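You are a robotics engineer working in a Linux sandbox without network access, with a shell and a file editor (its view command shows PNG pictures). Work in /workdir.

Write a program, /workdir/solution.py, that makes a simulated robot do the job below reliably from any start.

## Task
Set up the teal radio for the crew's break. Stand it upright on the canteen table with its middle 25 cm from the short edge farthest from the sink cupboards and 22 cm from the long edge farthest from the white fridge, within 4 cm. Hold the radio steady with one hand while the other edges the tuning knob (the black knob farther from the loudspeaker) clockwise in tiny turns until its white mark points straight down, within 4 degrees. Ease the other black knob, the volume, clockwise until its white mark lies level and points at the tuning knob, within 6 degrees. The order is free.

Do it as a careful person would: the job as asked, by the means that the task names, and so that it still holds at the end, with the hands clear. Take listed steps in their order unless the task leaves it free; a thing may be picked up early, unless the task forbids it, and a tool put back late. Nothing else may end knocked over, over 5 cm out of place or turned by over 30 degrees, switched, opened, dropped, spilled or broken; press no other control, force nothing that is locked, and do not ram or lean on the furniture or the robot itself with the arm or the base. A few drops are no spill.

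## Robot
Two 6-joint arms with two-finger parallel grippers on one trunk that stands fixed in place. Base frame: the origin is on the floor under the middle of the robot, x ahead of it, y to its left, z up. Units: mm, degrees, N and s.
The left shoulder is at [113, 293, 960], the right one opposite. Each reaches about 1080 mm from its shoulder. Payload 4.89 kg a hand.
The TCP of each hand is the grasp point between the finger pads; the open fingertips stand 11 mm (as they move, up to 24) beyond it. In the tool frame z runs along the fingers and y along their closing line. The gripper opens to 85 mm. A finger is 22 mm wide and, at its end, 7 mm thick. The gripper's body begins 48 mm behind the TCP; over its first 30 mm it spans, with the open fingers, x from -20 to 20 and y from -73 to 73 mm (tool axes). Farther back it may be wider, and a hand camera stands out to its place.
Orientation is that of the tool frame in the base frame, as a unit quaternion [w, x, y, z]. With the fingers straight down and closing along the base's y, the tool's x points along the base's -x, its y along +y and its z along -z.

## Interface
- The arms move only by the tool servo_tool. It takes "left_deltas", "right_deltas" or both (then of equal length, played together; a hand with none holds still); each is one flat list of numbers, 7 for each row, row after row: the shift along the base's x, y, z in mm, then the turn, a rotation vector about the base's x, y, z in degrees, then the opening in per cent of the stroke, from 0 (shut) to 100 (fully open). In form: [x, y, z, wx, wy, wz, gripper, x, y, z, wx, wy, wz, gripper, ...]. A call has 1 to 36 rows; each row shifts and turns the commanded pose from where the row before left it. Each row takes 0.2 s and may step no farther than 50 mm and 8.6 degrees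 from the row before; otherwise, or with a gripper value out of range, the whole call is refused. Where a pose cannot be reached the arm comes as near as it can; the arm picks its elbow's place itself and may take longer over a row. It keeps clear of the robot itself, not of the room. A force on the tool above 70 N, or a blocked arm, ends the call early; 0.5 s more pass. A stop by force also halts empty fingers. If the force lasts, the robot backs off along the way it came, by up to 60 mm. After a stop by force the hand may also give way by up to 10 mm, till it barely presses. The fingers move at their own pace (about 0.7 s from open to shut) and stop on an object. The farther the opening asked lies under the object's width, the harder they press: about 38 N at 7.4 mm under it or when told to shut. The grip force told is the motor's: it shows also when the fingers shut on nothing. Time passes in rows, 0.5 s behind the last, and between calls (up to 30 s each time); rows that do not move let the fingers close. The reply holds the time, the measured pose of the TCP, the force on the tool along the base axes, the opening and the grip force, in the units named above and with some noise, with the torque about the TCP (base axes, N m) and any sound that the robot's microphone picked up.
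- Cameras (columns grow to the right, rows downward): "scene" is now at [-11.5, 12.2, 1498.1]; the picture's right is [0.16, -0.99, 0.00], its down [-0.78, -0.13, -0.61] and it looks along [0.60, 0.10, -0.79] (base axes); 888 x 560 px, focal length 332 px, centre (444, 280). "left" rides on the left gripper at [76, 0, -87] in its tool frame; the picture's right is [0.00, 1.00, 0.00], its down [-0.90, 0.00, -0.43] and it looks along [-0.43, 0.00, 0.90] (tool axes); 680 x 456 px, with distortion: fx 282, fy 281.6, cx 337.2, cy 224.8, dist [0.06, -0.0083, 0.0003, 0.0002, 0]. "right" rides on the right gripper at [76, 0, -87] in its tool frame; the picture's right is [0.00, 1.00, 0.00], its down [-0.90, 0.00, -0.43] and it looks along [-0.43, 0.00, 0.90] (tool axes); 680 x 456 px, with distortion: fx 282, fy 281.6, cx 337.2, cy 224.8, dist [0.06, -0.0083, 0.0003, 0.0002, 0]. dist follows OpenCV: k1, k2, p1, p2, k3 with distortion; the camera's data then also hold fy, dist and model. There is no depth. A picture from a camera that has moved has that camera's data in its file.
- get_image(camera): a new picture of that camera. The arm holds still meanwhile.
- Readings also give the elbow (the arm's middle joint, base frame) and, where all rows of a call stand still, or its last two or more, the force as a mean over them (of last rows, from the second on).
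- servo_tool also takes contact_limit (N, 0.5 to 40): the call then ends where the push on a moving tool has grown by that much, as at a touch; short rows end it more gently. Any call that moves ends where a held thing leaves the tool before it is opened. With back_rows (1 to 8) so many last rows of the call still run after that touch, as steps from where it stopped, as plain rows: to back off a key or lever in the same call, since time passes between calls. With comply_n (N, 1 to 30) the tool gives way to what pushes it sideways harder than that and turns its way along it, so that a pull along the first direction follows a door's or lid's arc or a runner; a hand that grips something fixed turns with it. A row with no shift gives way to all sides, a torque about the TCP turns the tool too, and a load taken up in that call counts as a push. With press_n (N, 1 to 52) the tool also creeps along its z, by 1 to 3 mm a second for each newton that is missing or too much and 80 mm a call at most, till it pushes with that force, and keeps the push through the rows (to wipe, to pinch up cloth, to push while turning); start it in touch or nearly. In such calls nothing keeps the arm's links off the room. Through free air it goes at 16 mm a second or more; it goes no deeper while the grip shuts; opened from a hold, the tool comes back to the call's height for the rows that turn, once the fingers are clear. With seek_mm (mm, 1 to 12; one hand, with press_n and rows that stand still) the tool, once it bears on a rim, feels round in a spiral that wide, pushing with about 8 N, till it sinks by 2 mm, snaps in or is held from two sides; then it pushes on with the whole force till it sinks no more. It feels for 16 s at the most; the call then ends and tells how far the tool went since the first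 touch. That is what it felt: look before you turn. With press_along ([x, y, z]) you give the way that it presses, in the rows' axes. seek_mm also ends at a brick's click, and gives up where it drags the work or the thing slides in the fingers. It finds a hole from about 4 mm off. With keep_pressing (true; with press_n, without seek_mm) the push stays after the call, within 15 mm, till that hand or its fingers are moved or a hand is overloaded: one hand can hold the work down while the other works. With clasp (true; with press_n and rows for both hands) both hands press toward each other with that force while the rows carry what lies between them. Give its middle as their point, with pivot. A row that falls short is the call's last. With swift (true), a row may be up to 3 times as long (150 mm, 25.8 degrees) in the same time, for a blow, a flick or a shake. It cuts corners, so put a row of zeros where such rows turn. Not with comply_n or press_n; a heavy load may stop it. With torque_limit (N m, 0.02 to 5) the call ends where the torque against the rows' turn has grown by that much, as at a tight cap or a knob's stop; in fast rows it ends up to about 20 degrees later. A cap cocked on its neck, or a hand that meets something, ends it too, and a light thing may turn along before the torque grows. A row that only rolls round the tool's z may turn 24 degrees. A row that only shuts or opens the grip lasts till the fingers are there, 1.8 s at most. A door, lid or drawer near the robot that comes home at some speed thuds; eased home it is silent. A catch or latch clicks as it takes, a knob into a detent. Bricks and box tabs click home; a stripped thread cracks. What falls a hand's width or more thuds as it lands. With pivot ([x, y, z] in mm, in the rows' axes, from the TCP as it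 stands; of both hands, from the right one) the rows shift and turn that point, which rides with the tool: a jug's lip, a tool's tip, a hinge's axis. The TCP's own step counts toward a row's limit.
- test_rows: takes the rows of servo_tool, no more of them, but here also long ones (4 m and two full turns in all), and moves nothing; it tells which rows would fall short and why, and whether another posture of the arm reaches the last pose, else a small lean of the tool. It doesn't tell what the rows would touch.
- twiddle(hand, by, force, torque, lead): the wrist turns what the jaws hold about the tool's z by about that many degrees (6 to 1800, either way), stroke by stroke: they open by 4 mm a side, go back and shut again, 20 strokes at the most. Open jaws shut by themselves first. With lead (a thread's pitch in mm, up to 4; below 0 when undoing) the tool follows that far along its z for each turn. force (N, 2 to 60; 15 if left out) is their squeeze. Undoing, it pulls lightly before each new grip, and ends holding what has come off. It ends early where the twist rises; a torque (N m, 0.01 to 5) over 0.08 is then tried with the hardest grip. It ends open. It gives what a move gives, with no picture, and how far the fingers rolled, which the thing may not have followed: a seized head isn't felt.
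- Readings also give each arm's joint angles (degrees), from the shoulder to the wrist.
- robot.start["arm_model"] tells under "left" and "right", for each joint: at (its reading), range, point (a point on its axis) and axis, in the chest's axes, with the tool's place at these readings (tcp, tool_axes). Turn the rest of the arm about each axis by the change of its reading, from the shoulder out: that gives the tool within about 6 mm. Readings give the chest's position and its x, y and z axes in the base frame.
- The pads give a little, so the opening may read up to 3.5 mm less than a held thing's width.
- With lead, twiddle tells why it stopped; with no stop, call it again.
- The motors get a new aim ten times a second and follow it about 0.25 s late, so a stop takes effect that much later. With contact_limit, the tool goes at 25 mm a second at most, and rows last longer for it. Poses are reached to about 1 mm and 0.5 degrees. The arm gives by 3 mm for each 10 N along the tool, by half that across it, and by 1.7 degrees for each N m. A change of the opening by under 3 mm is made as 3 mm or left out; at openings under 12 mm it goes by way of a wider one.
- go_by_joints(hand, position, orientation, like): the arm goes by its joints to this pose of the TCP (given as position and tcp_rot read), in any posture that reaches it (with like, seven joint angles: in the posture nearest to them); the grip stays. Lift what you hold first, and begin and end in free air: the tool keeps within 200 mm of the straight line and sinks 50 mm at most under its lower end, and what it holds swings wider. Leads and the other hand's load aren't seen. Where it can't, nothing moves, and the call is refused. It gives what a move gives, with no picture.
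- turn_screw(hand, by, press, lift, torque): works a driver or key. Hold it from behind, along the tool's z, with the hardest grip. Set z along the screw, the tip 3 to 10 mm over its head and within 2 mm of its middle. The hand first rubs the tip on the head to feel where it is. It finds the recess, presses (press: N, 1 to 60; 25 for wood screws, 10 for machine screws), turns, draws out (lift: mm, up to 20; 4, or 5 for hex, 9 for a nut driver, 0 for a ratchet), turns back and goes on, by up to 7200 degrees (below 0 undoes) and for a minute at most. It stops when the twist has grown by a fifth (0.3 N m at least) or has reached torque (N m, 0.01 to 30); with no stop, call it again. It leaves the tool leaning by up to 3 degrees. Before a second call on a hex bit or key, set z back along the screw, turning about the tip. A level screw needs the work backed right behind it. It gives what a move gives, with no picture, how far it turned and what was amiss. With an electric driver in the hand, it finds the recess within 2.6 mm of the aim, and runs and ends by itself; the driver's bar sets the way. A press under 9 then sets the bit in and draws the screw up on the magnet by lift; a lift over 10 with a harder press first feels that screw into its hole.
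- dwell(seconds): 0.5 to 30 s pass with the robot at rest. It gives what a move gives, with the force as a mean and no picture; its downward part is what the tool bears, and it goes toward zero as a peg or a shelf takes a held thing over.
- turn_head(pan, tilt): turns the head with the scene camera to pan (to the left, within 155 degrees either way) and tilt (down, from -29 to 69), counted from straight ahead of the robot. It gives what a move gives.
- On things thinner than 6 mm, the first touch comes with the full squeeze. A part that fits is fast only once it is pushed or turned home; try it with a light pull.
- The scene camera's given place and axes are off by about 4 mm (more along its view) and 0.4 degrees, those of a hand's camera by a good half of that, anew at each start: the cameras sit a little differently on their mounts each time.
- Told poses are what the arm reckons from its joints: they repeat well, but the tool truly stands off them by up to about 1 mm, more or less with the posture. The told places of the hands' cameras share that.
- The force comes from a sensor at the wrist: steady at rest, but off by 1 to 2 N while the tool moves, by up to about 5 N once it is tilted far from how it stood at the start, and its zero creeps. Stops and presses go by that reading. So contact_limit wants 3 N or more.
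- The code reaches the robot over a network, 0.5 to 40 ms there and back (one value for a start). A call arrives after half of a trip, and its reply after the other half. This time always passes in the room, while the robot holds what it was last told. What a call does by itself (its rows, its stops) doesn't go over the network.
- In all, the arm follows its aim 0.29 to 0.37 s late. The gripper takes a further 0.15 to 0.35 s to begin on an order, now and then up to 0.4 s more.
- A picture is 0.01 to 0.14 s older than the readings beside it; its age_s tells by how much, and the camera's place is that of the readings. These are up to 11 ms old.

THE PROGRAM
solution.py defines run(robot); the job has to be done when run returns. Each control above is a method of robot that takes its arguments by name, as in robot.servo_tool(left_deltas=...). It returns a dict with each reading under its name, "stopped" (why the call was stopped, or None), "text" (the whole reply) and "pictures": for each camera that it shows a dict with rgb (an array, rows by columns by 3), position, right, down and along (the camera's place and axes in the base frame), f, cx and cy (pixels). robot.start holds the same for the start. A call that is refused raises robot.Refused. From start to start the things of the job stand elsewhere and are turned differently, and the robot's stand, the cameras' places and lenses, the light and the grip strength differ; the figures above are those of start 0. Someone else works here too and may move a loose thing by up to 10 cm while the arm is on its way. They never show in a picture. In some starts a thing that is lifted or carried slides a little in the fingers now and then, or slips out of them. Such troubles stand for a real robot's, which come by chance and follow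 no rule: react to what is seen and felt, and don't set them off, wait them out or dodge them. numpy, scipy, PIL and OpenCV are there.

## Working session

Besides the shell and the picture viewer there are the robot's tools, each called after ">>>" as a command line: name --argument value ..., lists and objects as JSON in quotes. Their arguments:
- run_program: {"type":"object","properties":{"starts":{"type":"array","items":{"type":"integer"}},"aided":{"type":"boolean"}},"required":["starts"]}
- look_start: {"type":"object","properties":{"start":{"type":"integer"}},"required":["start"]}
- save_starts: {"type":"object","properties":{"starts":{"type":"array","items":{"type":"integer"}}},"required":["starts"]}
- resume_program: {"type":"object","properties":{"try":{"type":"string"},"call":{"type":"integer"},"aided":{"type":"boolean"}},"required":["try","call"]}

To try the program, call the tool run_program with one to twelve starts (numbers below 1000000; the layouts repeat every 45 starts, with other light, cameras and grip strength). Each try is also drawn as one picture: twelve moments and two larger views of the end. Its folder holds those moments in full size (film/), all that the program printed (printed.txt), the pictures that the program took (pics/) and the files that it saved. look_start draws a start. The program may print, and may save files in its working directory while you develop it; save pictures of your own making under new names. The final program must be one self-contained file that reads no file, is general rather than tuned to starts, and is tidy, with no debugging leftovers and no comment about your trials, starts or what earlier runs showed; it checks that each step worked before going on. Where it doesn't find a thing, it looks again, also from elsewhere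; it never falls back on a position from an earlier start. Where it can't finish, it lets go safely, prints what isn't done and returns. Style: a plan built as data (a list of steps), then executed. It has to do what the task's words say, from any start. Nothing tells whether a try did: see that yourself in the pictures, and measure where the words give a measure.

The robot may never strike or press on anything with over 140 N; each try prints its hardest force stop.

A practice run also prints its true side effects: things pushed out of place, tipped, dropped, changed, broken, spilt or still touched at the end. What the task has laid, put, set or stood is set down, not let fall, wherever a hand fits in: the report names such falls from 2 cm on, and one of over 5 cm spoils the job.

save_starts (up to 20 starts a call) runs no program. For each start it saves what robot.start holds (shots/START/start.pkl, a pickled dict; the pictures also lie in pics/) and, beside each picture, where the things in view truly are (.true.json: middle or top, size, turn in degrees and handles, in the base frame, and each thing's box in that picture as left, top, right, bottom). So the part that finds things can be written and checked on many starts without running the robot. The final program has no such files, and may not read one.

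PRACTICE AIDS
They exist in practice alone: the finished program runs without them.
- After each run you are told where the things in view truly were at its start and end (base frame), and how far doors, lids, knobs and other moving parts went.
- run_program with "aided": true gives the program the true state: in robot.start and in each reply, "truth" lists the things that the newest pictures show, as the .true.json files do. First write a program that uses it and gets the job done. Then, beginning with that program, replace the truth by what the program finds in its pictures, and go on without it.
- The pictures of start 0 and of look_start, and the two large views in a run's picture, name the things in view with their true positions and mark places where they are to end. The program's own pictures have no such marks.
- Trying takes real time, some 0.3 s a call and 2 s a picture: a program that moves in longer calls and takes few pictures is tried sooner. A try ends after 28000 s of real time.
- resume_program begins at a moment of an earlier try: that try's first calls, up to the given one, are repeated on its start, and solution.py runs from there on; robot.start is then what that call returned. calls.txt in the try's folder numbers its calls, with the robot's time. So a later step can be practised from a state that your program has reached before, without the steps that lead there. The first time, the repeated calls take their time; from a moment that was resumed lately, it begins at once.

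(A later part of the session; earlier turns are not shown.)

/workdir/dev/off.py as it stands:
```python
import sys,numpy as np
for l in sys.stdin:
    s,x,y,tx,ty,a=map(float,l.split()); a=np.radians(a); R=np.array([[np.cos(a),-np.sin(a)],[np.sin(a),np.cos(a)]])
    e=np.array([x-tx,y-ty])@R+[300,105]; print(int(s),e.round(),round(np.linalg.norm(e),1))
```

>>> run_program --starts '[1019,2056,3051,4089,5035,6028,7008,8003]'

```text
start 1019: the program ran to its end; ended at 272 s after 163 calls; force stops 0; side effects: none; picture: runs/019_start1019/film.png
truly, at the start (base frame, mm): radio middle [659.0, 333.0, 826.0], turned -166.0 degrees; canteen table top top [954.0, 58.0, 730.0], turned -38.0 degrees; radio tuning knob middle [551.0, 358.0, 786.0], turned to 140.0 degrees (shut 0.0, open 270.0); radio volume knob middle [596.0, 369.0, 786.0], turned to 40.0 degrees (shut 0.0, open 270.0); spray bottle trigger middle [711.0, 532.0, 955.0], turned to -0.0 degrees (shut 0.0, open 20.0); spray bottle middle [746.0, 521.0, 865.0], turned -18.0 degrees; dish cloth middle [836.0, -9.0, 731.0], its own corners [[747.0, -77.0, 730.0], [748.0, -77.0, 732.0], [839.0, 100.0, 731.0], [837.0, 101.0, 730.0]], 52% lying open
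truly, at the end (base frame, mm): radio middle [651.0, 160.0, 826.0], turned -61.0 degrees; canteen table top top [954.0, 58.0, 730.0], turned -38.0 degrees; radio tuning knob middle [655.0, 49.0, 786.0], turned to 180.2 degrees (shut 0.0, open 270.0); radio volume knob middle [632.0, 89.0, 786.0], turned to 90.0 degrees (shut 0.0, open 270.0); spray bottle trigger middle [711.0, 532.0, 955.0], turned to -0.0 degrees (shut 0.0, open 20.0)
truly, parts that move: radio tuning knob turns from 0 (shut) to 270 (open) degrees: 140 at the start, 140 to 180.4 on the way, 180.2 at the end; radio volume knob turns from 0 (shut) to 270 (open) degrees: 40 at the start, 40 to 90.4 on the way, 90 at the end; spray bottle trigger turns from 0 (shut) to 20 (open) degrees: -0 at the start, -0 to -0 on the way, -0 at the end
Done: the radio stands at its place with both knobs set.

start 2056: the program ran to its end; ended at 271 s after 158 calls; force stops 0; side effects: none; picture: runs/019_start2056/film.png
truly, at the start (base frame, mm): radio middle [788.0, 232.0, 819.0], turned -53.0 degrees; canteen table top top [993.0, 31.0, 723.0], turned -40.0 degrees; radio tuning knob middle [806.0, 122.0, 779.0], turned to 140.0 degrees (shut 0.0, open 270.0); radio volume knob middle [778.0, 159.0, 779.0], turned to 40.0 degrees (shut 0.0, open 270.0); spray bottle trigger middle [764.0, 512.0, 948.0], turned to -0.0 degrees (shut 0.0, open 20.0); spray bottle middle [799.0, 499.0, 858.0], turned -20.0 degrees; dish cloth middle [873.0, -33.0, 724.0], its own corners [[782.0, -98.0, 724.0], [784.0, -98.0, 725.0], [880.0, 76.0, 725.0], [878.0, 77.0, 724.0]], 52% lying open; teaspoon middle [954.0, -204.0, 730.0], turned 30.0 degrees
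truly, at the end (base frame, mm): radio middle [697.0, 142.0, 819.0], turned -63.0 degrees; canteen table top top [993.0, 31.0, 723.0], turned -40.0 degrees; radio tuning knob middle [695.0, 31.0, 779.0], turned to 180.3 degrees (shut 0.0, open 270.0); radio volume knob middle [674.0, 73.0, 779.0], turned to 90.0 degrees (shut 0.0, open 270.0); spray bottle trigger middle [764.0, 512.0, 948.0], turned to -0.0 degrees (shut 0.0, open 20.0)
truly, parts that move: radio tuning knob turns from 0 (shut) to 270 (open) degrees: 140 at the start, 140 to 180.4 on the way, 180.3 at the end; radio volume knob turns from 0 (shut) to 270 (open) degrees: 40 at the start, 40 to 90.3 on the way, 90 at the end; spray bottle trigger turns from 0 (shut) to 20 (open) degrees: -0 at the start, -0 to -0 on the way, -0 at the end
Done: the radio stands at its place with both knobs set.

start 3051: the program ran to its end; ended at 274 s after 163 calls; force stops 0; side effects: none; picture: runs/019_start3051/film.png
truly, at the start (base frame, mm): radio middle [704.0, 124.0, 824.0], turned 133.0 degrees; canteen table top top [936.0, -79.0, 728.0], turned -45.0 degrees; radio tuning knob middle [674.0, 231.0, 784.0], turned to 140.0 degrees (shut 0.0, open 270.0); radio volume knob middle [706.0, 197.0, 784.0], turned to 40.0 degrees (shut 0.0, open 270.0); spray bottle trigger middle [748.0, 420.0, 953.0], turned to -0.0 degrees (shut 0.0, open 20.0); spray bottle middle [782.0, 404.0, 863.0], turned -25.0 degrees; dish cloth middle [812.0, -132.0, 729.0], its own corners [[716.0, -190.0, 728.0], [717.0, -190.0, 730.0], [827.0, -25.0, 729.0], [825.0, -23.0, 728.0]], 52% lying open
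truly, at the end (base frame, mm): radio middle [650.0, 57.0, 824.0], turned -71.0 degrees; canteen table top top [936.0, -79.0, 728.0], turned -45.0 degrees; radio tuning knob middle [634.0, -53.0, 784.0], turned to 180.3 degrees (shut 0.0, open 270.0); radio volume knob middle [619.0, -9.0, 784.0], turned to 90.0 degrees (shut 0.0, open 270.0); spray bottle trigger middle [748.0, 420.0, 953.0], turned to -0.0 degrees (shut 0.0, open 20.0)
truly, parts that move: radio tuning knob turns from 0 (shut) to 270 (open) degrees: 140 at the start, 140 to 180.4 on the way, 180.3 at the end; radio volume knob turns from 0 (shut) to 270 (open) degrees: 40 at the start, 40 to 90.4 on the way, 90 at the end; spray bottle trigger turns from 0 (shut) to 20 (open) degrees: -0 at the start, -0 to -0 on the way, -0 at the end
Done: the radio stands at its place with both knobs set.

start 4089: the program ran to its end; ended at 318 s after 193 calls; force stops 0; side effects: none; picture: runs/019_start4089/film.png
truly, at the start (base frame, mm): radio middle [695.0, 78.0, 819.0], turned 128.0 degrees; canteen table top top [892.0, -137.0, 723.0], turned -48.0 degrees; radio tuning knob middle [673.0, 187.0, 779.0], turned to 140.0 degrees (shut 0.0, open 270.0); radio volume knob middle [703.0, 151.0, 779.0], turned to 40.0 degrees (shut 0.0, open 270.0); spray bottle trigger middle [736.0, 373.0, 948.0], turned to -0.0 degrees (shut 0.0, open 20.0); spray bottle middle [768.0, 356.0, 858.0], turned -28.0 degrees; dish cloth middle [764.0, -181.0, 724.0], its own corners [[665.0, -233.0, 724.0], [666.0, -233.0, 725.0], [787.0, -75.0, 725.0], [785.0, -74.0, 724.0]], 52% lying open
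truly, at the end (base frame, mm): radio middle [616.0, 18.0, 819.0], turned -72.0 degrees; canteen table top top [892.0, -137.0, 723.0], turned -48.0 degrees; radio tuning knob middle [598.0, -92.0, 779.0], turned to 180.2 degrees (shut 0.0, open 270.0); radio volume knob middle [583.0, -48.0, 779.0], turned to 90.0 degrees (shut 0.0, open 270.0); spray bottle trigger middle [736.0, 373.0, 948.0], turned to -0.0 degrees (shut 0.0, open 20.0)
truly, parts that move: radio tuning knob turns from 0 (shut) to 270 (open) degrees: 140 at the start, 140 to 180.4 on the way, 180.2 at the end; radio volume knob turns from 0 (shut) to 270 (open) degrees: 40 at the start, 40 to 90.3 on the way, 90 at the end; spray bottle trigger turns from 0 (shut) to 20 (open) degrees: -0 at the start, -0 to -0 on the way, -0 at the end
The radio slipped out.
The radio slipped out.
Done: the radio stands at its place with both knobs set.

start 5035: the program ran to its end; ended at 269 s after 165 calls; force stops 0; side effects: none; picture: runs/019_start5035/film.png
truly, at the start (base frame, mm): radio middle [748.0, 162.0, 821.0], turned 144.0 degrees; canteen table top top [909.0, -131.0, 725.0], turned -48.0 degrees; spray bottle trigger middle [751.0, 378.0, 951.0], turned to -0.0 degrees (shut 0.0, open 20.0); dish cloth middle [781.0, -176.0, 726.0], its own corners [[682.0, -228.0, 726.0], [683.0, -228.0, 727.0], [803.0, -70.0, 727.0], [802.0, -69.0, 726.0]], 52% lying open; spray bottle middle [783.0, 361.0, 860.0], turned -28.0 degrees; teaspoon middle [837.0, -357.0, 732.0], turned 22.0 degrees; bread roll middle [1003.0, -174.0, 750.0]; side plate middle [1009.0, -175.0, 735.0], turned -48.0 degrees
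truly, at the end (base frame, mm): radio middle [632.0, 19.0, 821.0], turned -72.0 degrees; canteen table top top [909.0, -131.0, 725.0], turned -48.0 degrees; radio tuning knob middle [614.0, -90.0, 781.0], turned to 180.2 degrees (shut 0.0, open 270.0); radio volume knob middle [599.0, -46.0, 781.0], turned to 90.0 degrees (shut 0.0, open 270.0); spray bottle trigger middle [751.0, 378.0, 951.0], turned to -0.0 degrees (shut 0.0, open 20.0)
truly, parts that move: spray bottle trigger turns from 0 (shut) to 20 (open) degrees: -0 at the start, -0 to -0 on the way, -0 at the end; radio tuning knob turns from 0 (shut) to 270 (open) degrees: 140 at the start, 140 to 180.4 on the way, 180.2 at the end; radio volume knob turns from 0 (shut) to 270 (open) degrees: 40 at the start, 40 to 90.4 on the way, 90 at the end
Done: the radio stands at its place with both knobs set.

start 6028: the program ran to its end; ended at 268 s after 166 calls; force stops 0; side effects: none; picture: runs/019_start6028/film.png
truly, at the start (base frame, mm): radio middle [687.0, 118.0, 833.0], turned 11.0 degrees; canteen table top top [922.0, -137.0, 737.0], turned -50.0 degrees; radio tuning knob middle [793.0, 86.0, 793.0], turned to 140.0 degrees (shut 0.0, open 270.0); radio volume knob middle [747.0, 77.0, 793.0], turned to 40.0 degrees (shut 0.0, open 270.0); spray bottle trigger middle [782.0, 378.0, 963.0], turned to -0.0 degrees (shut 0.0, open 20.0); dish cloth middle [792.0, -177.0, 738.0], its own corners [[691.0, -226.0, 738.0], [693.0, -226.0, 739.0], [818.0, -72.0, 739.0], [817.0, -70.0, 738.0]], 52% lying open; spray bottle middle [814.0, 359.0, 872.0], turned -30.0 degrees; teaspoon middle [841.0, -360.0, 744.0], turned 20.0 degrees; bread roll middle [1014.0, -183.0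, 762.0]
truly, at the end (base frame, mm): radio middle [652.0, 23.0, 833.0], turned -73.0 degrees; canteen table top top [922.0, -137.0, 737.0], turned -50.0 degrees; radio tuning knob middle [631.0, -86.0, 793.0], turned to 180.2 degrees (shut 0.0, open 270.0); radio volume knob middle [618.0, -41.0, 793.0], turned to 90.0 degrees (shut 0.0, open 270.0); spray bottle trigger middle [782.0, 378.0, 963.0], turned to -0.0 degrees (shut 0.0, open 20.0)
truly, parts that move: radio tuning knob turns from 0 (shut) to 270 (open) degrees: 140 at the start, 140 to 180.4 on the way, 180.2 at the end; radio volume knob turns from 0 (shut) to 270 (open) degrees: 40 at the start, 40 to 92.3 on the way, 90 at the end; spray bottle trigger turns from 0 (shut) to 20 (open) degrees: -0 at the start, -0 to -0 on the way, -0 at the end
Done: the radio stands at its place with both knobs set.

start 7008: the program ran to its end; ended at 291 s after 167 calls; force stops 0; side effects: none; picture: runs/019_start7008/film.png
truly, at the start (base frame, mm): radio middle [969.0, 283.0, 833.0], turned -138.0 degrees; canteen table top top [954.0, 29.0, 737.0], turned -39.0 degrees; radio tuning knob middle [861.0, 255.0, 793.0], turned to 140.0 degrees (shut 0.0, open 270.0); radio volume knob middle [896.0, 286.0, 793.0], turned to 40.0 degrees (shut 0.0, open 270.0); spray bottle trigger middle [717.0, 506.0, 962.0], turned to -0.0 degrees (shut 0.0, open 20.0); spray bottle middle [752.0, 494.0, 872.0], turned -19.0 degrees; dish cloth middle [835.0, -36.0, 738.0], its own corners [[746.0, -103.0, 737.0], [747.0, -103.0, 739.0], [840.0, 72.0, 738.0], [838.0, 73.0, 737.0]], 52% lying open
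truly, at the end (base frame, mm): radio middle [658.0, 132.0, 833.0], turned -67.0 degrees; canteen table top top [954.0, 29.0, 737.0], turned -39.0 degrees; radio tuning knob middle [648.0, 21.0, 793.0], turned to 180.2 degrees (shut 0.0, open 270.0); radio volume knob middle [630.0, 64.0, 793.0], turned to 90.0 degrees (shut 0.0, open 270.0); spray bottle trigger middle [717.0, 506.0, 962.0], turned to -0.0 degrees (shut 0.0, open 20.0)
truly, parts that move: radio tuning knob turns from 0 (shut) to 270 (open) degrees: 140 at the start, 140 to 180.4 on the way, 180.2 at the end; radio volume knob turns from 0 (shut) to 270 (open) degrees: 40 at the start, 40 to 90.3 on the way, 90 at the end; spray bottle trigger turns from 0 (shut) to 20 (open) degrees: -0 at the start, -0 to -0 on the way, -0 at the end
Done: the radio stands at its place with both knobs set.

start 8003: the program ran to its end; ended at 261 s after 159 calls; force stops 0; side effects: none; picture: runs/019_start8003/film.png
truly, at the start (base frame, mm): radio middle [479.0, -515.0, 832.0], turned 173.0 degrees; canteen table top top [619.0, -695.0, 736.0], turned -87.0 degrees; radio tuning knob middle [387.0, -451.0, 792.0], turned to 140.0 degrees (shut 0.0, open 270.0); radio volume knob middle [434.0, -457.0, 792.0], turned to 40.0 degrees (shut 0.0, open 270.0); dish cloth middle [492.0, -650.0, 737.0], its own corners [[382.0, -628.0, 737.0], [383.0, -629.0, 738.0], [576.0, -581.0, 738.0], [575.0, -579.0, 737.0]], 52% lying open; spray bottle trigger middle [817.0, -200.0, 961.0], turned to -0.0 degrees (shut 0.0, open 20.0)
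truly, at the end (base frame, mm): radio middle [497.0, -401.0, 832.0], turned -166.0 degrees; canteen table top top [619.0, -695.0, 736.0], turned -87.0 degrees; radio tuning knob middle [389.0, -374.0, 792.0], turned to 180.2 degrees (shut 0.0, open 270.0); radio volume knob middle [435.0, -363.0, 792.0], turned to 90.0 degrees (shut 0.0, open 270.0); spray bottle trigger middle [817.0, -200.0, 961.0], turned to -0.0 degrees (shut 0.0, open 20.0)
truly, parts that move: radio tuning knob turns from 0 (shut) to 270 (open) degrees: 140 at the start, 140 to 180.4 on the way, 180.2 at the end; radio volume knob turns from 0 (shut) to 270 (open) degrees: 40 at the start, 40 to 90.3 on the way, 90 at the end; spray bottle trigger turns from 0 (shut) to 20 (open) degrees: -0 at the start, -0 to -0 on the way, -0 at the end
Done: the radio stands at its place with both knobs set.
```

>>> run_program --starts '[9006,18021,27030,36041,45042,54017,63035,72044]'

```text
start 9006: the program ran to its end; ended at 316 s after 171 calls; force stops 0; side effects: none; picture: runs/020_start9006/film.png
truly, at the start (base frame, mm): radio middle [822.0, -561.0, 823.0], turned 6.0 degrees; spray bottle trigger middle [887.0, -206.0, 952.0], turned to -0.0 degrees (shut 0.0, open 20.0); dish cloth middle [556.0, -652.0, 728.0], its own corners [[447.0, -629.0, 727.0], [448.0, -630.0, 729.0], [641.0, -584.0, 728.0], [641.0, -582.0, 727.0]], 52% lying open; spray bottle middle [901.0, -240.0, 862.0], turned -68.0 degrees
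truly, at the end (base frame, mm): radio middle [567.0, -405.0, 823.0], turned -163.0 degrees; canteen table top top [684.0, -699.0, 727.0], turned -88.0 degrees; radio tuning knob middle [458.0, -384.0, 782.0], turned to 180.2 degrees (shut 0.0, open 270.0); radio volume knob middle [503.0, -371.0, 782.0], turned to 90.0 degrees (shut 0.0, open 270.0)
truly, parts that move: spray bottle trigger turns from 0 (shut) to 20 (open) degrees: -0 at the start, -0 to -0 on the way, -0 at the end; radio tuning knob turns from 0 (shut) to 270 (open) degrees: 140 at the start, 140 to 180.4 on the way, 180.2 at the end; radio volume knob turns from 0 (shut) to 270 (open) degrees: 40 at the start, 40 to 90.3 on the way, 90 at the end
Done: the radio stands at its place with both knobs set.

start 18021: the program ran to its end; ended at 390 s after 237 calls; force stops 0; side effects: none; picture: runs/020_start18021/film.png
truly, at the start (base frame, mm): radio middle [793.0, 40.0, 819.0], turned 161.0 degrees; canteen table top top [1029.0, 205.0, 723.0], turned 50.0 degrees; radio tuning knob middle [717.0, 121.0, 779.0], turned to 140.0 degrees (shut 0.0, open 270.0); radio volume knob middle [761.0, 105.0, 779.0], turned to 40.0 degrees (shut 0.0, open 270.0); spray bottle trigger middle [546.0, -22.0, 948.0], turned to -0.0 degrees (shut 0.0, open 20.0); tumbler middle [834.0, 369.0, 769.0], turned 50.0 degrees; spray bottle middle [559.0, 12.0, 858.0], turned 70.0 degrees
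truly, at the end (base frame, mm): radio middle [914.0, -93.0, 819.0], turned -146.0 degrees; canteen table top top [1029.0, 205.0, 723.0], turned 50.0 degrees; radio tuning knob middle [803.0, -105.0, 779.0], turned to 180.1 degrees (shut 0.0, open 270.0); radio volume knob middle [842.0, -79.0, 779.0], turned to 90.0 degrees (shut 0.0, open 270.0); spray bottle trigger middle [546.0, -22.0, 948.0], turned to -0.0 degrees (shut 0.0, open 20.0)
truly, parts that move: radio tuning knob turns from 0 (shut) to 270 (open) degrees: 140 at the start, 140 to 180.3 on the way, 180.1 at the end; radio volume knob turns from 0 (shut) to 270 (open) degrees: 40 at the start, 40 to 90.3 on the way, 90 at the end; spray bottle trigger turns from 0 (shut) to 20 (open) degrees: -0 at the start, -0 to -0 on the way, -0 at the end
The radio slid or met something on its way.
The radio slipped out.
The radio slipped out.
The radio slid or met something on its way.
The radio slid or met something on its way.
Done: the radio stands at its place with both knobs set.

start 27030: the program ran to its end; ended at 303 s after 173 calls; force stops 0; side effects: none; picture: runs/020_start27030/film.png
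truly, at the start (base frame, mm): radio middle [881.0, -605.0, 830.0], turned -92.0 degrees; canteen table top top [573.0, -783.0, 734.0], turned -97.0 degrees; radio tuning knob middle [826.0, -702.0, 790.0], turned to 140.0 degrees (shut 0.0, open 270.0); radio volume knob middle [828.0, -655.0, 790.0], turned to 40.0 degrees (shut 0.0, open 270.0); dish cloth middle [454.0, -717.0, 735.0], its own corners [[350.0, -676.0, 735.0], [351.0, -677.0, 736.0], [549.0, -664.0, 736.0], [549.0, -661.0, 735.0]], 52% lying open; spray bottle trigger middle [852.0, -329.0, 960.0], turned to -0.0 degrees (shut 0.0, open 20.0)
truly, at the end (base frame, mm): radio middle [506.0, -475.0, 830.0], turned -173.0 degrees; canteen table top top [573.0, -783.0, 734.0], turned -97.0 degrees; radio tuning knob middle [402.0, -435.0, 790.0], turned to 180.1 degrees (shut 0.0, open 270.0); radio volume knob middle [449.0, -430.0, 790.0], turned to 90.0 degrees (shut 0.0, open 270.0); spray bottle trigger middle [852.0, -329.0, 960.0], turned to -0.0 degrees (shut 0.0, open 20.0)
truly, parts that move: radio tuning knob turns from 0 (shut) to 270 (open) degrees: 140 at the start, 140 to 180.3 on the way, 180.1 at the end; radio volume knob turns from 0 (shut) to 270 (open) degrees: 40 at the start, 40 to 90.3 on the way, 90 at the end; spray bottle trigger turns from 0 (shut) to 20 (open) degrees: -0 at the start, -0 to -0 on the way, -0 at the end
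Done: the radio stands at its place with both knobs set.

start 36041: the program ran to its end; ended at 288 s after 166 calls; force stops 0; side effects: none; picture: runs/020_start36041/film.png
truly, at the start (base frame, mm): radio middle [516.0, 593.0, 828.0], turned 127.0 degrees; canteen table top top [771.0, 520.0, 732.0], turned -5.0 degrees; spray bottle trigger middle [308.0, 784.0, 958.0], turned to -0.0 degrees (shut 0.0, open 20.0); spray bottle middle [343.0, 794.0, 867.0], turned 15.0 degrees; dish cloth middle [709.0, 400.0, 733.0], its own corners [[672.0, 294.0, 733.0], [673.0, 295.0, 734.0], [652.0, 492.0, 734.0], [650.0, 492.0, 733.0]], 52% lying open; tumbler middle [794.0, 774.0, 778.0], turned -5.0 degrees; bread roll middle [869.0, 553.0, 757.0]; side plate middle [875.0, 556.0, 742.0], turned -5.0 degrees
truly, at the end (base frame, mm): radio middle [460.0, 443.0, 828.0], turned -40.0 degrees; canteen table top top [771.0, 520.0, 732.0], turned -5.0 degrees; radio tuning knob middle [504.0, 340.0, 788.0], turned to 180.2 degrees (shut 0.0, open 270.0); radio volume knob middle [468.0, 370.0, 788.0], turned to 90.0 degrees (shut 0.0, open 270.0)
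truly, parts that move: spray bottle trigger turns from 0 (shut) to 20 (open) degrees: -0 at the start, -0 to -0 on the way, -0 at the end; radio tuning knob turns from 0 (shut) to 270 (open) degrees: 140 at the start, 140 to 180.4 on the way, 180.2 at the end; radio volume knob turns from 0 (shut) to 270 (open) degrees: 40 at the start, 40 to 90.3 on the way, 90 at the end
Done: the radio stands at its place with both knobs set.

start 45042: the program ran to its end; ended at 352 s after 197 calls; force stops 0; side effects: none; picture: runs/020_start45042/film.png
truly, at the start (base frame, mm): radio middle [854.0, 63.0, 824.0], turned 26.0 degrees; canteen table top top [1175.0, 41.0, 728.0], turned 46.0 degrees; radio tuning knob middle [965.0, 60.0, 784.0], turned to 140.0 degrees (shut 0.0, open 270.0); radio volume knob middle [923.0, 40.0, 784.0], turned to 40.0 degrees (shut 0.0, open 270.0); spray bottle trigger middle [678.0, -152.0, 953.0], turned to -0.0 degrees (shut 0.0, open 20.0); spray bottle middle [693.0, -118.0, 863.0], turned 66.0 degrees
truly, at the end (base frame, mm): radio middle [1045.0, -248.0, 824.0], turned -15.0 degrees; canteen table top top [1175.0, 41.0, 728.0], turned 46.0 degrees; radio tuning knob middle [1127.0, -324.0, 784.0], turned to 180.0 degrees (shut 0.0, open 270.0); radio volume knob middle [1081.0, -311.0, 784.0], turned to 90.0 degrees (shut 0.0, open 270.0); spray bottle trigger middle [678.0, -152.0, 953.0], turned to -0.0 degrees (shut 0.0, open 20.0)
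truly, parts that move: radio tuning knob turns from 0 (shut) to 270 (open) degrees: 140 at the start, 139.6 to 180.4 on the way, 180 at the end; radio volume knob turns from 0 (shut) to 270 (open) degrees: 40 at the start, 39.9 to 90.4 on the way, 90 at the end; spray bottle trigger turns from 0 (shut) to 20 (open) degrees: -0 at the start, -0 to -0 on the way, -0 at the end
The radio slipped out.
Done: the radio stands at its place with both knobs set.

start 54017: the program ran to its end; ended at 325 s after 186 calls; force stops 0; side effects: none; picture: runs/020_start54017/film.png
truly, at the start (base frame, mm): radio middle [896.0, 260.0, 829.0], turned -167.0 degrees; canteen table top top [918.0, -85.0, 733.0], turned -45.0 degrees; radio tuning knob middle [788.0, 288.0, 789.0], turned to 140.0 degrees (shut 0.0, open 270.0); radio volume knob middle [834.0, 298.0, 789.0], turned to 40.0 degrees (shut 0.0, open 270.0); spray bottle trigger middle [735.0, 415.0, 959.0], turned to -0.0 degrees (shut 0.0, open 20.0); dish cloth middle [793.0, -137.0, 734.0], its own corners [[697.0, -194.0, 734.0], [698.0, -194.0, 735.0], [810.0, -30.0, 735.0], [808.0, -29.0, 734.0]], 52% lying open; spray bottle middle [768.0, 400.0, 868.0], turned -25.0 degrees; teaspoon middle [857.0, -315.0, 740.0], turned 25.0 degrees; bread roll middle [1015.0, -124.0, 758.0]
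truly, at the end (base frame, mm): radio middle [635.0, 54.0, 829.0], turned -123.0 degrees; canteen table top top [918.0, -85.0, 733.0], turned -45.0 degrees; radio tuning knob middle [538.0, -1.0, 789.0], turned to 180.1 degrees (shut 0.0, open 270.0); radio volume knob middle [563.0, 38.0, 789.0], turned to 90.0 degrees (shut 0.0, open 270.0); spray bottle trigger middle [735.0, 415.0, 959.0], turned to -0.0 degrees (shut 0.0, open 20.0)
truly, parts that move: radio tuning knob turns from 0 (shut) to 270 (open) degrees: 140 at the start, 139.7 to 180.3 on the way, 180.1 at the end; radio volume knob turns from 0 (shut) to 270 (open) degrees: 40 at the start, 40 to 90.3 on the way, 90 at the end; spray bottle trigger turns from 0 (shut) to 20 (open) degrees: -0 at the start, -0 to -0 on the way, -0 at the end
The radio slid or met something on its way.
Done: the radio stands at its place with both knobs set.

start 63035: the program ran to its end; ended at 281 s after 169 calls; force stops 0; side effects: none; picture: runs/020_start63035/film.png
truly, at the start (base frame, mm): radio middle [931.0, 296.0, 823.0], turned -18.0 degrees; canteen table top top [999.0, 18.0, 727.0], turned -41.0 degrees; radio tuning knob middle [1009.0, 217.0, 783.0], turned to 140.0 degrees (shut 0.0, open 270.0); radio volume knob middle [964.0, 231.0, 783.0], turned to 40.0 degrees (shut 0.0, open 270.0); spray bottle middle [810.0, 489.0, 862.0], turned -21.0 degrees
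truly, at the end (base frame, mm): radio middle [706.0, 133.0, 823.0], turned -64.0 degrees; canteen table top top [999.0, 18.0, 727.0], turned -41.0 degrees; radio tuning knob middle [702.0, 22.0, 783.0], turned to 180.1 degrees (shut 0.0, open 270.0); radio volume knob middle [682.0, 64.0, 783.0], turned to 90.0 degrees (shut 0.0, open 270.0); spray bottle trigger middle [776.0, 502.0, 952.0], turned to -0.0 degrees (shut 0.0, open 20.0)
truly, parts that move: radio tuning knob turns from 0 (shut) to 270 (open) degrees: 140 at the start, 140 to 180.3 on the way, 180.1 at the end; radio volume knob turns from 0 (shut) to 270 (open) degrees: 40 at the start, 39.8 to 90.3 on the way, 90 at the end; spray bottle trigger turns from 0 (shut) to 20 (open) degrees: -0 at the start, -0 to -0 on the way, -0 at the end
Done: the radio stands at its place with both knobs set.

start 72044: the program ran to its end; ended at 296 s after 170 calls; force stops 0; side effects: none; picture: runs/020_start72044/film.png
truly, at the start (base frame, mm): radio middle [697.0, -435.0, 827.0], turned 86.0 degrees; canteen table top top [566.0, -725.0, 731.0], turned -91.0 degrees; radio tuning knob middle [756.0, -341.0, 787.0], turned to 140.0 degrees (shut 0.0, open 270.0); spray bottle trigger middle [801.0, -246.0, 956.0], turned to -0.0 degrees (shut 0.0, open 20.0); dish cloth middle [442.0, -670.0, 732.0], its own corners [[334.0, -640.0, 732.0], [335.0, -641.0, 733.0], [531.0, -608.0, 733.0], [531.0, -606.0, 732.0]], 52% lying open; spray bottle middle [812.0, -281.0, 866.0], turned -71.0 degrees; teaspoon middle [359.0, -840.0, 738.0], turned -21.0 degrees; bread roll middle [605.0, -821.0, 756.0]; side plate middle [609.0, -826.0, 741.0], turned -91.0 degrees
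truly, at the end (base frame, mm): radio middle [465.0, -420.0, 827.0], turned -169.0 degrees; canteen table top top [566.0, -725.0, 731.0], turned -91.0 degrees; radio tuning knob middle [359.0, -388.0, 787.0], turned to 180.2 degrees (shut 0.0, open 270.0); radio volume knob middle [405.0, -379.0, 787.0], turned to 90.0 degrees (shut 0.0, open 270.0); spray bottle trigger middle [801.0, -246.0, 956.0], turned to -0.0 degrees (shut 0.0, open 20.0)
truly, parts that move: radio tuning knob turns from 0 (shut) to 270 (open) degrees: 140 at the start, 140 to 180.3 on the way, 180.2 at the end; spray bottle trigger turns from 0 (shut) to 20 (open) degrees: -0 at the start, -0 to -0 on the way, -0 at the end; radio volume knob turns from 0 (shut) to 270 (open) degrees: 40 at the start, 40 to 90.3 on the way, 90 at the end
Done: the radio stands at its place with both knobs set.
```

```bash
cd /workdir/dev; python3 off.py <<'E'
1019 651 160 954 58 -38
2056 697 142 993 31 -40
3051 650 57 936 -79 -45
4089 616 18 892 -137 -48
5035 632 19 909 -131 -48
6028 652 23 922 -137 -50
7008 658 132 954 29 -39
8003 497 -401 619 -695 -87
9006 567 -405 684 -699 -88
18021 914 -93 1029 205 50
27030 506 -475 573 -783 -97
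36041 460 443 771 520 -5
45042 1045 -248 1175 41 46
54017 635 54 918 -85 -45
63035 706 133 999 18 -41
72044 465 -420 566 -725 -91
E
md5sum ../solution.py ../runs/020_start45042/solution.py ../runs/019_start1019/solution.py; grep -n -i -E "truth|debug|pickle|open\(|trial" ../solution.py; grep -n "print(" ../solution.py
```

```text
1019 [-2. -1.] 2.0
2056 [ 2. -0.] 1.9
3051 [ 2. -1.] 1.9
4089 [0. 4.] 3.6
5035 [ 3. -0.] 3.2
6028 [4. 1.] 4.0
7008 [ 5. -1.] 5.3
8003 [ 0. -1.] 1.4
9006 [ 2. -2.] 2.7
18021 [-2.  2.] 2.7
27030 [2. 1.] 2.6
36041 [-3.  1.] 3.3
45042 [ 2. -2.] 2.9
54017 [2. 3.] 3.6
63035 [ 3. -0.] 3.5
72044 [-3. -1.] 3.4
d6bbf846198540c09c67dd57afcdeb42  ../solution.py
d6bbf846198540c09c67dd57afcdeb42  ../runs/020_start45042/solution.py
d6bbf846198540c09c67dd57afcdeb42  ../runs/019_start1019/solution.py
1344:                print("The radio slid or met something on its way." if self.holds(hand) else "The radio slipped out.")
1507:            print("Done: the radio stands at its place with both knobs set.")
1510:            print(f"Couldn't {steps[0].text}: {trouble}")
1515:            print(f"Couldn't take the hands clear: {trouble}")
1516:    print("Not done: " + "; ".join(step.text for step in steps) + ".")
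```

View /workdir/runs/020_start45042/film.png

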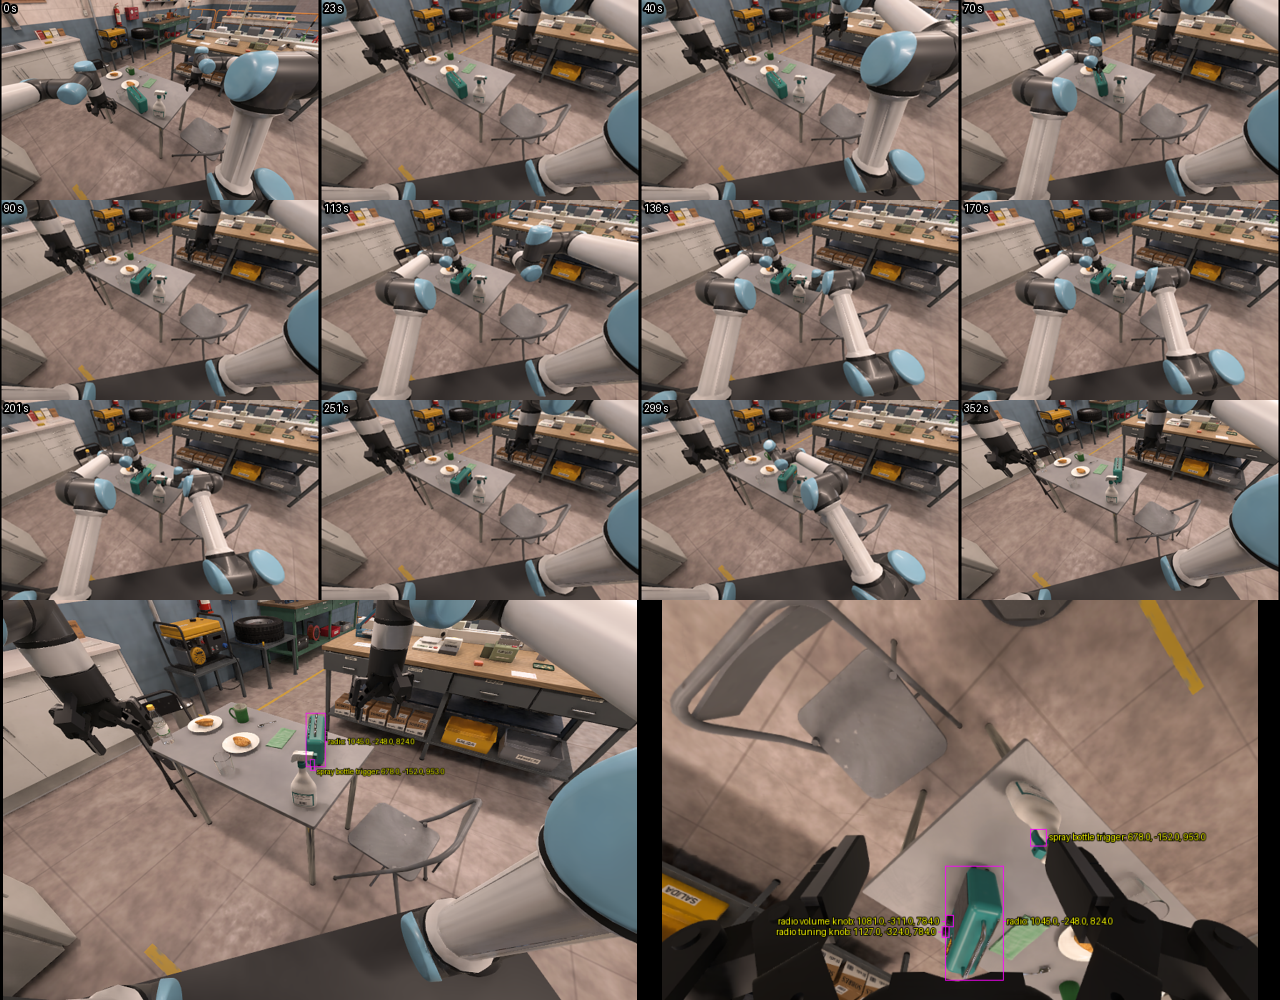

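View /workdir/runs/020_start18021/film.png

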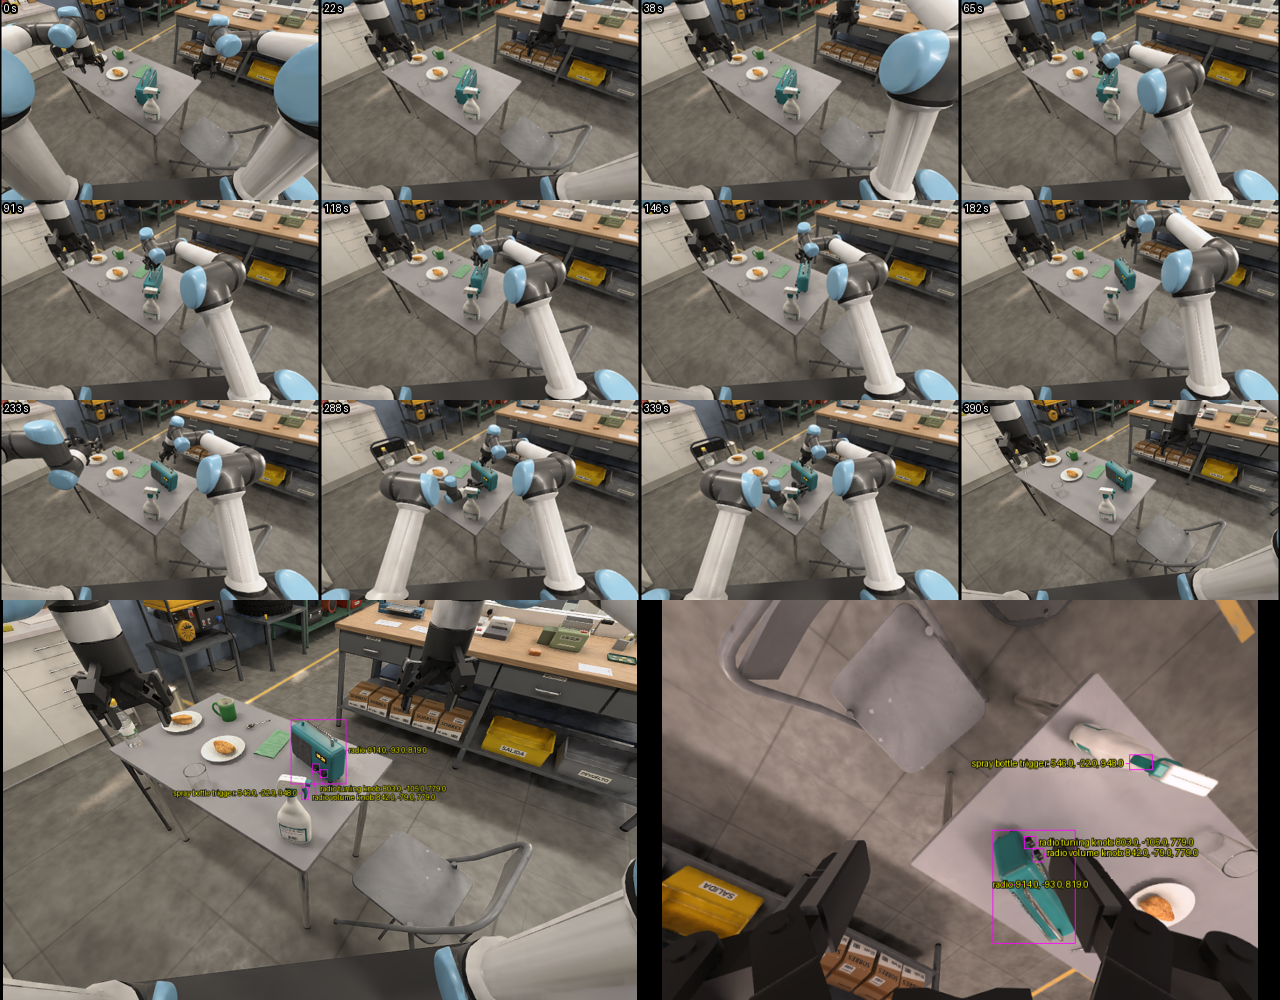

